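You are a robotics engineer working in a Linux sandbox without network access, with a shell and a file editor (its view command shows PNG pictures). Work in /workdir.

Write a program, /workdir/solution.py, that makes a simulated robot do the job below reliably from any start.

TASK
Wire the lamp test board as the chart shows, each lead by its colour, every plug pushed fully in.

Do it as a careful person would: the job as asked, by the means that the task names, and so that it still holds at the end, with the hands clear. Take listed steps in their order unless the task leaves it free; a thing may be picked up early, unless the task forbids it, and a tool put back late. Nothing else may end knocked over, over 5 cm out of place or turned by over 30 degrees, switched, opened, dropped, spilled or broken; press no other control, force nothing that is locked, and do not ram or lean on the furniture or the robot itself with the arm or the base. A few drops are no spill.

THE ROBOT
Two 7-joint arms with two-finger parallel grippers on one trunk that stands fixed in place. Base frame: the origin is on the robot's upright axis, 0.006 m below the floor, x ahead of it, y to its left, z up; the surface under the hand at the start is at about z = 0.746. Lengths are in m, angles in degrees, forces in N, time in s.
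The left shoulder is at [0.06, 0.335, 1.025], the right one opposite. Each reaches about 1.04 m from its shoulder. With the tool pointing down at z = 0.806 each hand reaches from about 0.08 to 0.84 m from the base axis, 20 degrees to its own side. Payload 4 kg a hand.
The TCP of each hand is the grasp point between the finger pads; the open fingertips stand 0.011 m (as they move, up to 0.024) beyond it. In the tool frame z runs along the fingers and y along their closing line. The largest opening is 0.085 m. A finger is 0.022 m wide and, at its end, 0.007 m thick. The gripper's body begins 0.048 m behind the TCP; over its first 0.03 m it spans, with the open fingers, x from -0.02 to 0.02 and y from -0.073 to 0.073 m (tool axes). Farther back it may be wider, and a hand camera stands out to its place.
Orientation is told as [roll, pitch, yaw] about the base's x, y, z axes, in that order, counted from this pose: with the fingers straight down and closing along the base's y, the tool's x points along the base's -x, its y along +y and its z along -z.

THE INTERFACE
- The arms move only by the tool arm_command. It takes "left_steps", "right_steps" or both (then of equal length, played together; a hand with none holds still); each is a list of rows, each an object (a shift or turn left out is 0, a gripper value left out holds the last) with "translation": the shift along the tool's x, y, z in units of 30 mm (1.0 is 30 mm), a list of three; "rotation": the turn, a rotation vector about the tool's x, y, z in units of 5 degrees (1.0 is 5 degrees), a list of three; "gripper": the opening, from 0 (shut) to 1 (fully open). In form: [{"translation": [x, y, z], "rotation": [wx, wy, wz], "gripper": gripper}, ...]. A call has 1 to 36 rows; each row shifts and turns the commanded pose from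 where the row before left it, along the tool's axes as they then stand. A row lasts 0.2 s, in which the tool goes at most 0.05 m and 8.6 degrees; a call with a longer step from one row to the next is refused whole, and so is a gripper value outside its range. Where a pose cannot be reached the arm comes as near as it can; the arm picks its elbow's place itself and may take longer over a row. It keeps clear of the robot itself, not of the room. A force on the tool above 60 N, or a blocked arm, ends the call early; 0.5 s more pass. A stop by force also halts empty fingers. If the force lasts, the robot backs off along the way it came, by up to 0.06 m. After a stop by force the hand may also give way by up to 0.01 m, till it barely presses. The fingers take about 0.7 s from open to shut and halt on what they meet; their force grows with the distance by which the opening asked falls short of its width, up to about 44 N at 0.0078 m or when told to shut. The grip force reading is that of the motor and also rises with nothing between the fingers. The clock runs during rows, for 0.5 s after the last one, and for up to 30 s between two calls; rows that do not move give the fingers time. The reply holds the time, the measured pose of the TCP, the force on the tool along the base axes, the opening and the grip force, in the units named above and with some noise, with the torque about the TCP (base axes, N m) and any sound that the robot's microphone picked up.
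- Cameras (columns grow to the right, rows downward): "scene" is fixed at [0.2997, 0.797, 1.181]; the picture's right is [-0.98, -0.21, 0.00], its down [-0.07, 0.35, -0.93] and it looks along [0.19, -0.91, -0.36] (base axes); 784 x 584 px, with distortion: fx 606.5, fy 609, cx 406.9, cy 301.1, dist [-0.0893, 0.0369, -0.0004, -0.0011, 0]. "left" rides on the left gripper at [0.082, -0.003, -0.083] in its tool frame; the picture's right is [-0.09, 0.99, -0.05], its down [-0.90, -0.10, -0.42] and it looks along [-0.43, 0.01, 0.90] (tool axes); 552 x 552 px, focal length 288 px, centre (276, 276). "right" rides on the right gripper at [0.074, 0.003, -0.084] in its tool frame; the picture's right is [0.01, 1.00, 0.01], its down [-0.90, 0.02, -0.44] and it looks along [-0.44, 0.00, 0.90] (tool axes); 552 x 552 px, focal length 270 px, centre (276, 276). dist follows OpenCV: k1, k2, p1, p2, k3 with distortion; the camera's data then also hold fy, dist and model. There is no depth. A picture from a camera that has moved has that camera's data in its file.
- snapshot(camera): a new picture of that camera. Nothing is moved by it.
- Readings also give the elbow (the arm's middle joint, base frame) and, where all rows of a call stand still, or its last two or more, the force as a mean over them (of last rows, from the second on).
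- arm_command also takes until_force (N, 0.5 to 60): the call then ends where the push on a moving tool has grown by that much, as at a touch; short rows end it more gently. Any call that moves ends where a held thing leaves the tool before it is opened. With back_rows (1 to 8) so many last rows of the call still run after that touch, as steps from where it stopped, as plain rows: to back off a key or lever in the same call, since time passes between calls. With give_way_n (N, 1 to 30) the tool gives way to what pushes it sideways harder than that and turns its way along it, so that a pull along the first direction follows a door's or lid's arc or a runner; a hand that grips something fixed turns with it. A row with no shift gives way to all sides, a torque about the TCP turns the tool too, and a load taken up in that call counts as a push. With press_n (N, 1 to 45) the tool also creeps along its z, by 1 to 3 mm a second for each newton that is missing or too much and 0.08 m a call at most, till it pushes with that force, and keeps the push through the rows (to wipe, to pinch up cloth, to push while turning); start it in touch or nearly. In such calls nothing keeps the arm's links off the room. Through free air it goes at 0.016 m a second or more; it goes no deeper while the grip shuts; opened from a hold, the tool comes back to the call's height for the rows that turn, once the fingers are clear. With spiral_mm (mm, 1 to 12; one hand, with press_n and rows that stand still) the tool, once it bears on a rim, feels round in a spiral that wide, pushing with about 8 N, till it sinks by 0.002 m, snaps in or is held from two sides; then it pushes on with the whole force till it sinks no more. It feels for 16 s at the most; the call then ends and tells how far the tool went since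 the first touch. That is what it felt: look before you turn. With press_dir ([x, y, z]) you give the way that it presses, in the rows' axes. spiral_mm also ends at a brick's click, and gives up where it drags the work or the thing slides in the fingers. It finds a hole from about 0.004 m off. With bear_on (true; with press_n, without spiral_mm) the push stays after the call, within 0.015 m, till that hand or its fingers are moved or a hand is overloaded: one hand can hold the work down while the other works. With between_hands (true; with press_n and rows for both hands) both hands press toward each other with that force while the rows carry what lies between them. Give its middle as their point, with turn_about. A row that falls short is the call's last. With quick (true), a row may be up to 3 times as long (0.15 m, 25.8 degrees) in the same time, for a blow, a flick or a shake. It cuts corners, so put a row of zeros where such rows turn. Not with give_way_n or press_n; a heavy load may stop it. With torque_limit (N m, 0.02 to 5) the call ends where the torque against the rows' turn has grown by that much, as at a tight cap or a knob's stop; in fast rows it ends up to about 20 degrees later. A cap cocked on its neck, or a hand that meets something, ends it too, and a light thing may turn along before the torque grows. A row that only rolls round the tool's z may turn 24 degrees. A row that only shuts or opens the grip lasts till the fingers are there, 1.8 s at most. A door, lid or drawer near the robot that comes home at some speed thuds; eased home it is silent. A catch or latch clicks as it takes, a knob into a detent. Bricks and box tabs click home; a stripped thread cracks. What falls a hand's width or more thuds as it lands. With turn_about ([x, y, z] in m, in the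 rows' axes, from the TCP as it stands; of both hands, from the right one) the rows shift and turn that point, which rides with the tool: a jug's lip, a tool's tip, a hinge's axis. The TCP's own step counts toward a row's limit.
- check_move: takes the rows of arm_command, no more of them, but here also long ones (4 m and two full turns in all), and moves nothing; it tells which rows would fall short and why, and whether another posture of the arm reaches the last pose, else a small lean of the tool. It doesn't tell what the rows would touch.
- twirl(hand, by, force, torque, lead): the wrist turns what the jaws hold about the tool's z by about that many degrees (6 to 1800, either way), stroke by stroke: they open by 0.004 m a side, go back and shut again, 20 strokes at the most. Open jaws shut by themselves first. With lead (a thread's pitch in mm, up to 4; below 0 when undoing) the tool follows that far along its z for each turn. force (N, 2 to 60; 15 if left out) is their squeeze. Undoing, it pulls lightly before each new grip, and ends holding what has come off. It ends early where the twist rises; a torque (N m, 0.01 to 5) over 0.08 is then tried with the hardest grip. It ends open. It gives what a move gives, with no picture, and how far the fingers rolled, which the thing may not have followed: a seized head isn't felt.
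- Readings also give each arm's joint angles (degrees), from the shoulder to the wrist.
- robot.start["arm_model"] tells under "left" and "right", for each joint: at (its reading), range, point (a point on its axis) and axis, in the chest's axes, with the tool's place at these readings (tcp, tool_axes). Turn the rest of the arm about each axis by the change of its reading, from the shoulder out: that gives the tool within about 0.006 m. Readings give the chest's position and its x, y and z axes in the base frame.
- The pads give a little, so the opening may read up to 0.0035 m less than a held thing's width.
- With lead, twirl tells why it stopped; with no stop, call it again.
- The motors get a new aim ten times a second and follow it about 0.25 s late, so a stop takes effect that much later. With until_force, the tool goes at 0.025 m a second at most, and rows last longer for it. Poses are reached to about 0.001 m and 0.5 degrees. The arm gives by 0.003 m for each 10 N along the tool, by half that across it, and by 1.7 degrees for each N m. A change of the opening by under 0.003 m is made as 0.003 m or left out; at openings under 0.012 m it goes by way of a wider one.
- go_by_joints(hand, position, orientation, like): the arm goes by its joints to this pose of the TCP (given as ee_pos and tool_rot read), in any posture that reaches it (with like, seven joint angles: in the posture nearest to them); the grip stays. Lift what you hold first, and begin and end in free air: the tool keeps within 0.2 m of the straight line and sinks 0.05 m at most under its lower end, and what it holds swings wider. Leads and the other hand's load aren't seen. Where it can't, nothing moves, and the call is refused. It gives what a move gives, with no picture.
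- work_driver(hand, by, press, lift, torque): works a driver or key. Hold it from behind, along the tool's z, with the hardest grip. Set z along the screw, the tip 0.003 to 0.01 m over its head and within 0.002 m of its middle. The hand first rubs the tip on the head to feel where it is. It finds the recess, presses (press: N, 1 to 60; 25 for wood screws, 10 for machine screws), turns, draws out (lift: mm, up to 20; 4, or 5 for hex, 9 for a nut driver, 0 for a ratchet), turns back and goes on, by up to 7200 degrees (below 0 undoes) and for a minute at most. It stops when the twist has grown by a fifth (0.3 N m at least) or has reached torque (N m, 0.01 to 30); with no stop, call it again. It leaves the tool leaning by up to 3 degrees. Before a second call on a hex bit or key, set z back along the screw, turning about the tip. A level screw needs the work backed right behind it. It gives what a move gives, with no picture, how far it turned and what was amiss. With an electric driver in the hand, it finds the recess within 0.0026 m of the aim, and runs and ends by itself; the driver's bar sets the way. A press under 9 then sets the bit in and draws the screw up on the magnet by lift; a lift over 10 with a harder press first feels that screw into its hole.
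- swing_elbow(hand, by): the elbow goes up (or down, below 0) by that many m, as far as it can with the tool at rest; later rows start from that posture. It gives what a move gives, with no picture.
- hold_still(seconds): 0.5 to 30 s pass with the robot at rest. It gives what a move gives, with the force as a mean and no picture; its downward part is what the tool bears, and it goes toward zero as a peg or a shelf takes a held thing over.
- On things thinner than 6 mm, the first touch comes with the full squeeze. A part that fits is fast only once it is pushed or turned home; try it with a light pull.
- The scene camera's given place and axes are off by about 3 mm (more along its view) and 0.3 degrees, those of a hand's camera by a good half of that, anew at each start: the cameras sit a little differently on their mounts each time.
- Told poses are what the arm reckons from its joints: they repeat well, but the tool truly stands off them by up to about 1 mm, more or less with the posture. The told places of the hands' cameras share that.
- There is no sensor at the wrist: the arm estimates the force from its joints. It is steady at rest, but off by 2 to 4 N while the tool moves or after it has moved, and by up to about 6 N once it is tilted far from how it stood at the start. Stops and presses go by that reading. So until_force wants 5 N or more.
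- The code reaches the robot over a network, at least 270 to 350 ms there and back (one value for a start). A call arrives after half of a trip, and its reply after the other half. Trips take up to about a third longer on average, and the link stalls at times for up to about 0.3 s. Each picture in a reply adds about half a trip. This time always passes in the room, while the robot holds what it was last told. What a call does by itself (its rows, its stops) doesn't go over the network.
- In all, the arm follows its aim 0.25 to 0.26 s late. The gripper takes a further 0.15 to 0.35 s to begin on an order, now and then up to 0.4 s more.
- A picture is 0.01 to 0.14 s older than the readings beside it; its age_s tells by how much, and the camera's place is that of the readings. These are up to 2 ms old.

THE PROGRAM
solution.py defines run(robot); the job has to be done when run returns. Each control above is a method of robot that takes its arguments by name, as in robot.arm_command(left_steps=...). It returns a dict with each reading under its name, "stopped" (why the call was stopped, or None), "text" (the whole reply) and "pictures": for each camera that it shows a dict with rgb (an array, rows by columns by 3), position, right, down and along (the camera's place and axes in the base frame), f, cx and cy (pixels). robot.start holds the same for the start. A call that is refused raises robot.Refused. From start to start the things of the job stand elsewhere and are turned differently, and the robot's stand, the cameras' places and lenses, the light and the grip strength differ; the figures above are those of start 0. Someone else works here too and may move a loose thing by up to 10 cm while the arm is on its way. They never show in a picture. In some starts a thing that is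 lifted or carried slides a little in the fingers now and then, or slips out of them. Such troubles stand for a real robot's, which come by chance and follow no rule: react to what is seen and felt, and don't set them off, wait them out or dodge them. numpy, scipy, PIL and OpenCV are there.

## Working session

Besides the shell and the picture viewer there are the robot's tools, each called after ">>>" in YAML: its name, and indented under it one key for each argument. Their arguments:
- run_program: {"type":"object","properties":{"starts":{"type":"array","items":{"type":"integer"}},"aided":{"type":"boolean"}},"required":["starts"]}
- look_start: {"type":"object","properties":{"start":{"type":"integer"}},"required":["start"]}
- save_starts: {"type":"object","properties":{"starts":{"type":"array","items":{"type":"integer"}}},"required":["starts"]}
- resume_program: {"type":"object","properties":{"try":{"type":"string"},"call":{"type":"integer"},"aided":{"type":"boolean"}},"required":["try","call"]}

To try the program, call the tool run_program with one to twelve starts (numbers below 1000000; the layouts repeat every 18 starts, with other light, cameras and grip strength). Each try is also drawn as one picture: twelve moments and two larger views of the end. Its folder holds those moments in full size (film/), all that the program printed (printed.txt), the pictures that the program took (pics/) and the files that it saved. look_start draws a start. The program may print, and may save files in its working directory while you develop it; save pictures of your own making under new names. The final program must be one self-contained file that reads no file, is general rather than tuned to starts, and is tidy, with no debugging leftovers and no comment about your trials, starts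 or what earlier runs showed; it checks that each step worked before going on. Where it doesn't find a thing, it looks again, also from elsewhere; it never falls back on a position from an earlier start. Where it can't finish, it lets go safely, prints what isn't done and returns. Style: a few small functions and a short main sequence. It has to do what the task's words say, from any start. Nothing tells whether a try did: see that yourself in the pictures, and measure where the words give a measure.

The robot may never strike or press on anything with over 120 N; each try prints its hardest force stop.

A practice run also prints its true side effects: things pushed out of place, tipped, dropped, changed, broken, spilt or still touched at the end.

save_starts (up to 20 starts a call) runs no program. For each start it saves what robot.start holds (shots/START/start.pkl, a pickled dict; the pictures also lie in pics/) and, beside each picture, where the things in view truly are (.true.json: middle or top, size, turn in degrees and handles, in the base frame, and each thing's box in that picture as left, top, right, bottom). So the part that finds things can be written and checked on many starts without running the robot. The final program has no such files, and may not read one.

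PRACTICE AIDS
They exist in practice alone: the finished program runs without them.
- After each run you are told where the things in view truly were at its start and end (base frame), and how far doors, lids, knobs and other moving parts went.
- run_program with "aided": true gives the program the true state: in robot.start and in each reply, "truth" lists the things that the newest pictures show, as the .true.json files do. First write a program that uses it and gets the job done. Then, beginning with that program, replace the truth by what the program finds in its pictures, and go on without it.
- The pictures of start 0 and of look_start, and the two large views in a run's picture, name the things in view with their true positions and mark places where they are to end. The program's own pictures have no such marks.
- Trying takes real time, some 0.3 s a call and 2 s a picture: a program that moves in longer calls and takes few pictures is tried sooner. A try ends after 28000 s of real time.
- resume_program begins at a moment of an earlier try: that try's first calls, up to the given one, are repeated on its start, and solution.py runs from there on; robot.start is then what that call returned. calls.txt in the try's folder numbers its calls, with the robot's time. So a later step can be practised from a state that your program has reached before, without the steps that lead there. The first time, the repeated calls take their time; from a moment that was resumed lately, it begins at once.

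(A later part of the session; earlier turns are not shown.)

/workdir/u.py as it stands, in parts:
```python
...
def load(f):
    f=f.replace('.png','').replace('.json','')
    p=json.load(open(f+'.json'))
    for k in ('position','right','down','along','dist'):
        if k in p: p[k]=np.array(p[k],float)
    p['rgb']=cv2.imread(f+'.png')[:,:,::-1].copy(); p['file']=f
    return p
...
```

View /workdir/v/b.png

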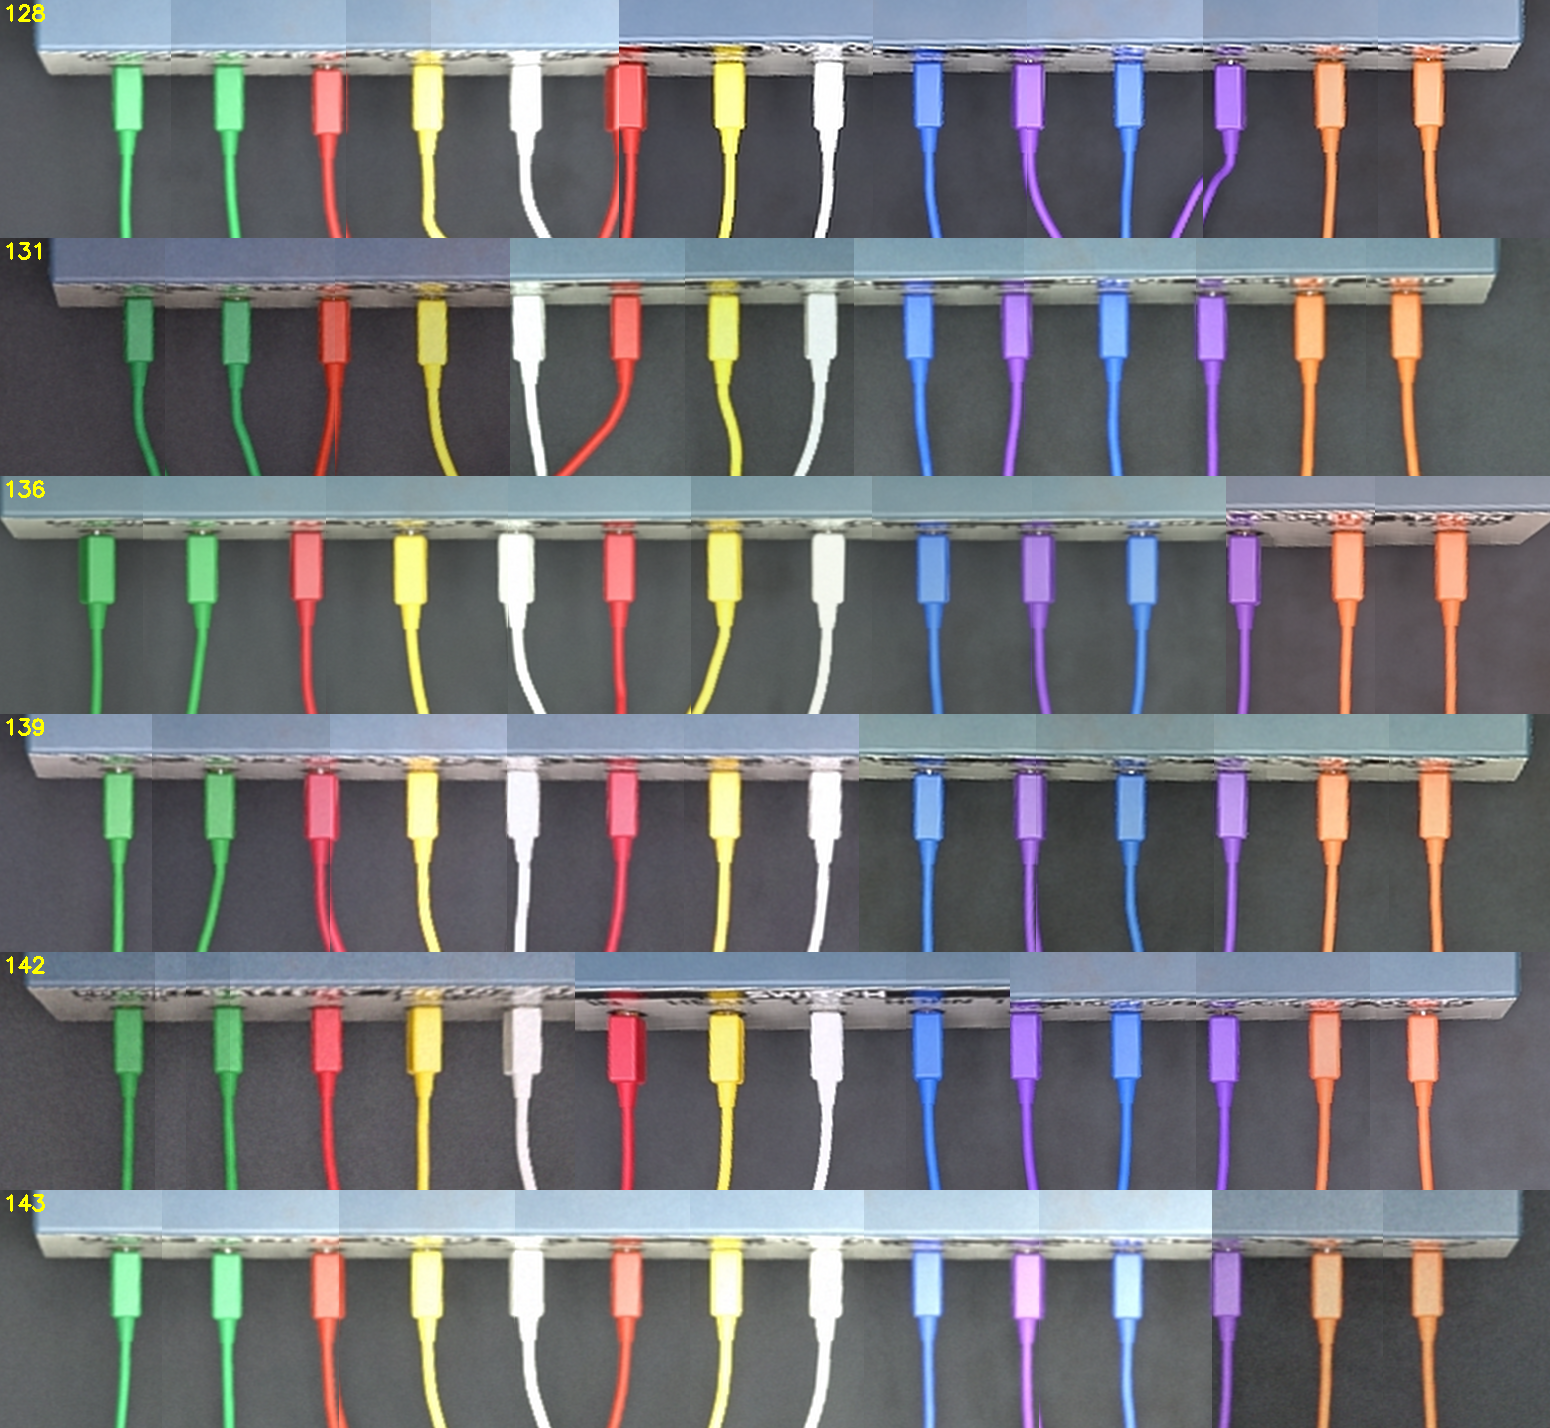

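View /workdir/v/a.png

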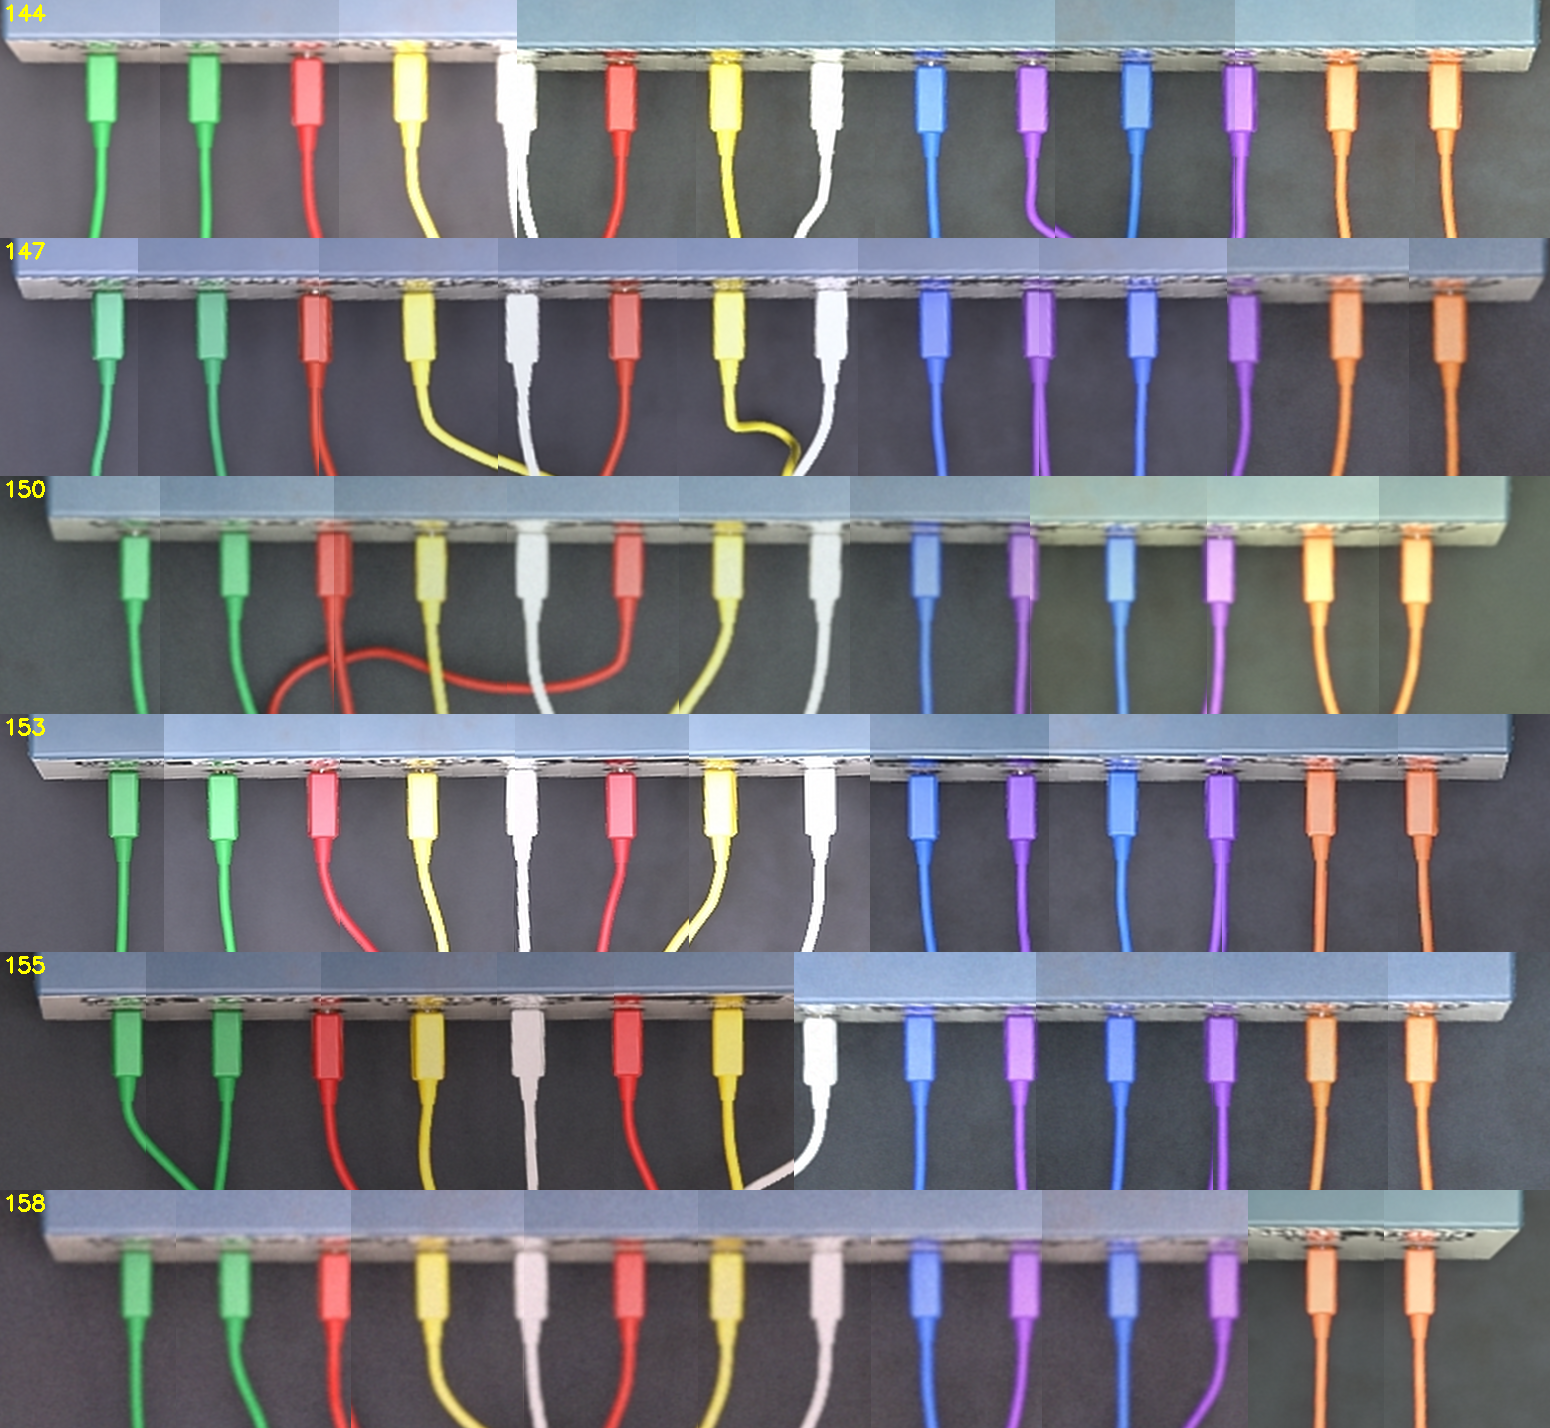

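```bash
cd /workdir && python3 - <<'E'
import glob,json,cv2,numpy as np
ims=[]
for s in (128,131,136,139,142,143,144,147,150,153,155,158):
    fs=sorted(glob.glob(f'runs/028_start{s}/pics/*.png'),key=lambda f:int(f.split('/')[-1].split('_')[0]))[:30]
    fs=[f for f in fs if 'scene' not in f]
    f=max(fs,key=lambda f:json.load(open(f[:-3]+'json'))['along'][2])
    im=cv2.resize(cv2.imread(f)[:330],(440,263)); cv2.putText(im,str(s),(3,20),0,0.7,(0,255,255),2); ims.append(im)
cv2.imwrite('v/a.png',np.vstack([np.hstack(ims[i:i+4]) for i in (0,4,8)]))
E
grep -n -i -E "stop|force" runs/028_start136/calls.txt | head; cmp solution.py runs/028_start136/solution.py && echo same
```

```text
same
```

View /workdir/v/a.png

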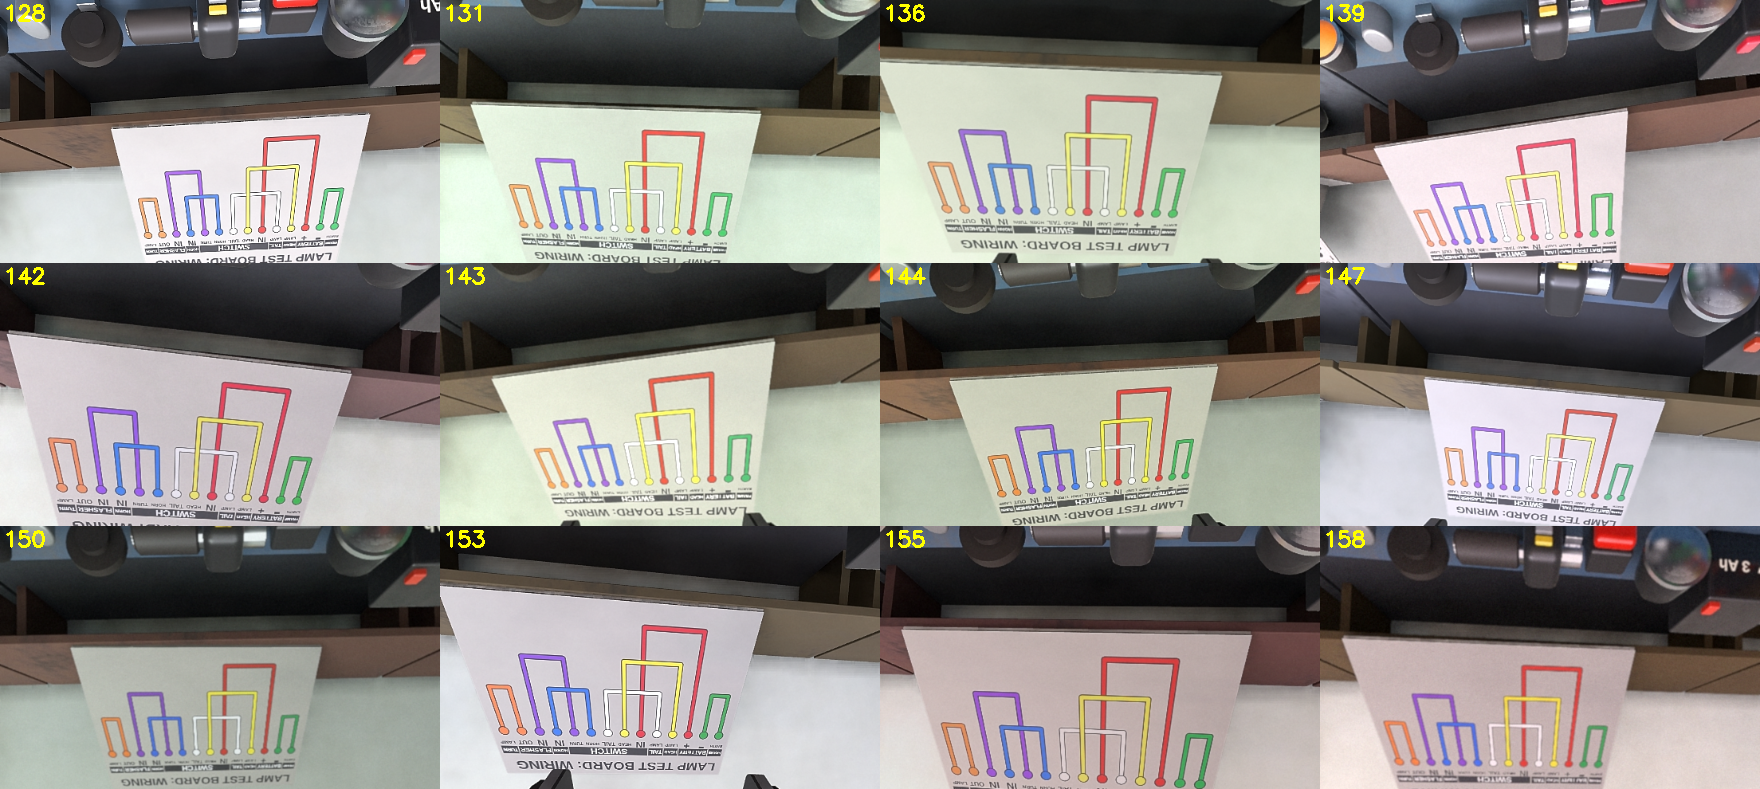

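View /workdir/runs/028_start136/film.png

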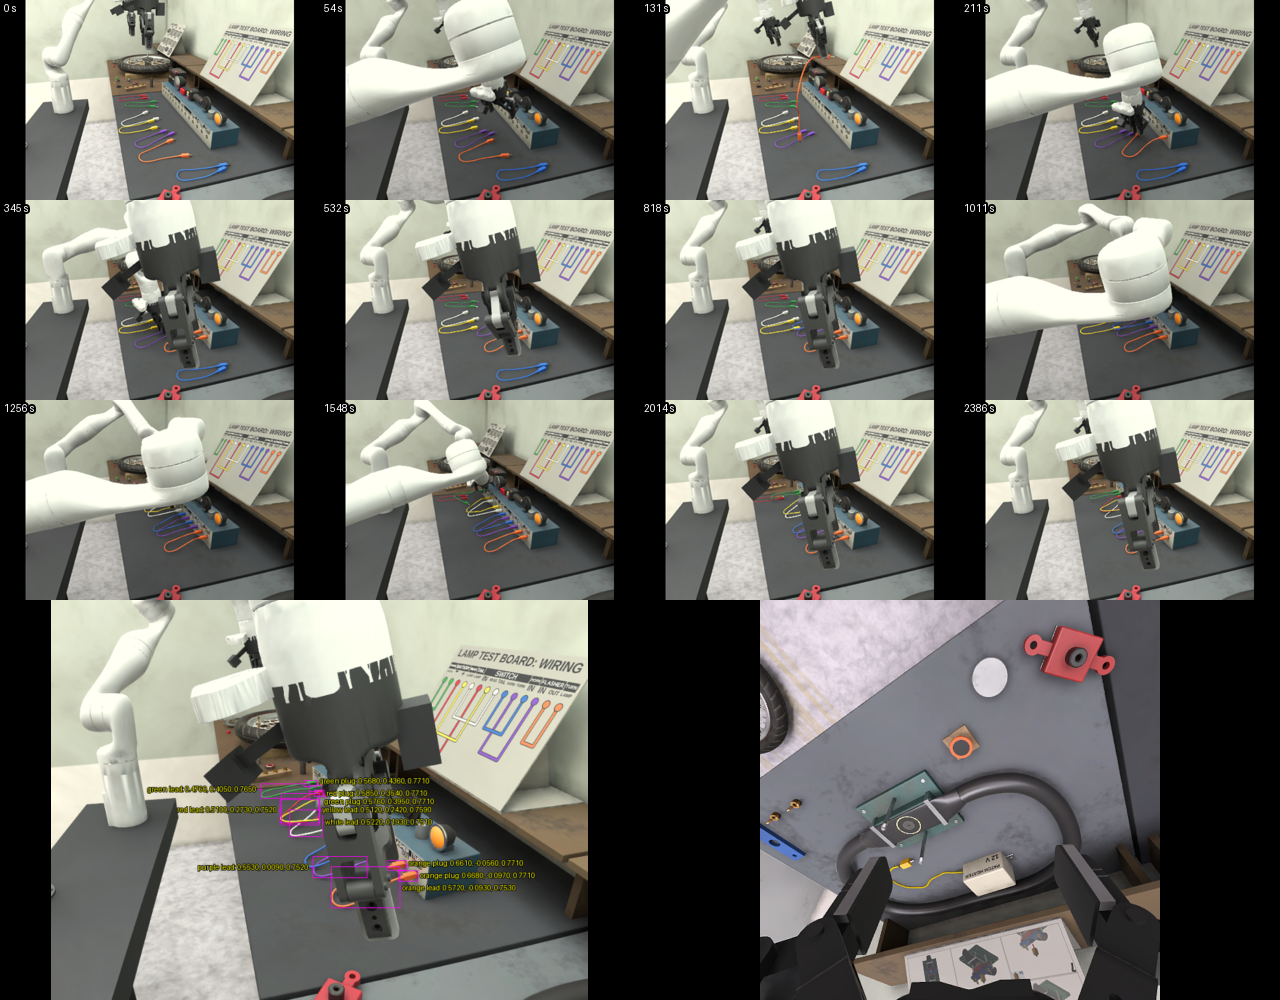

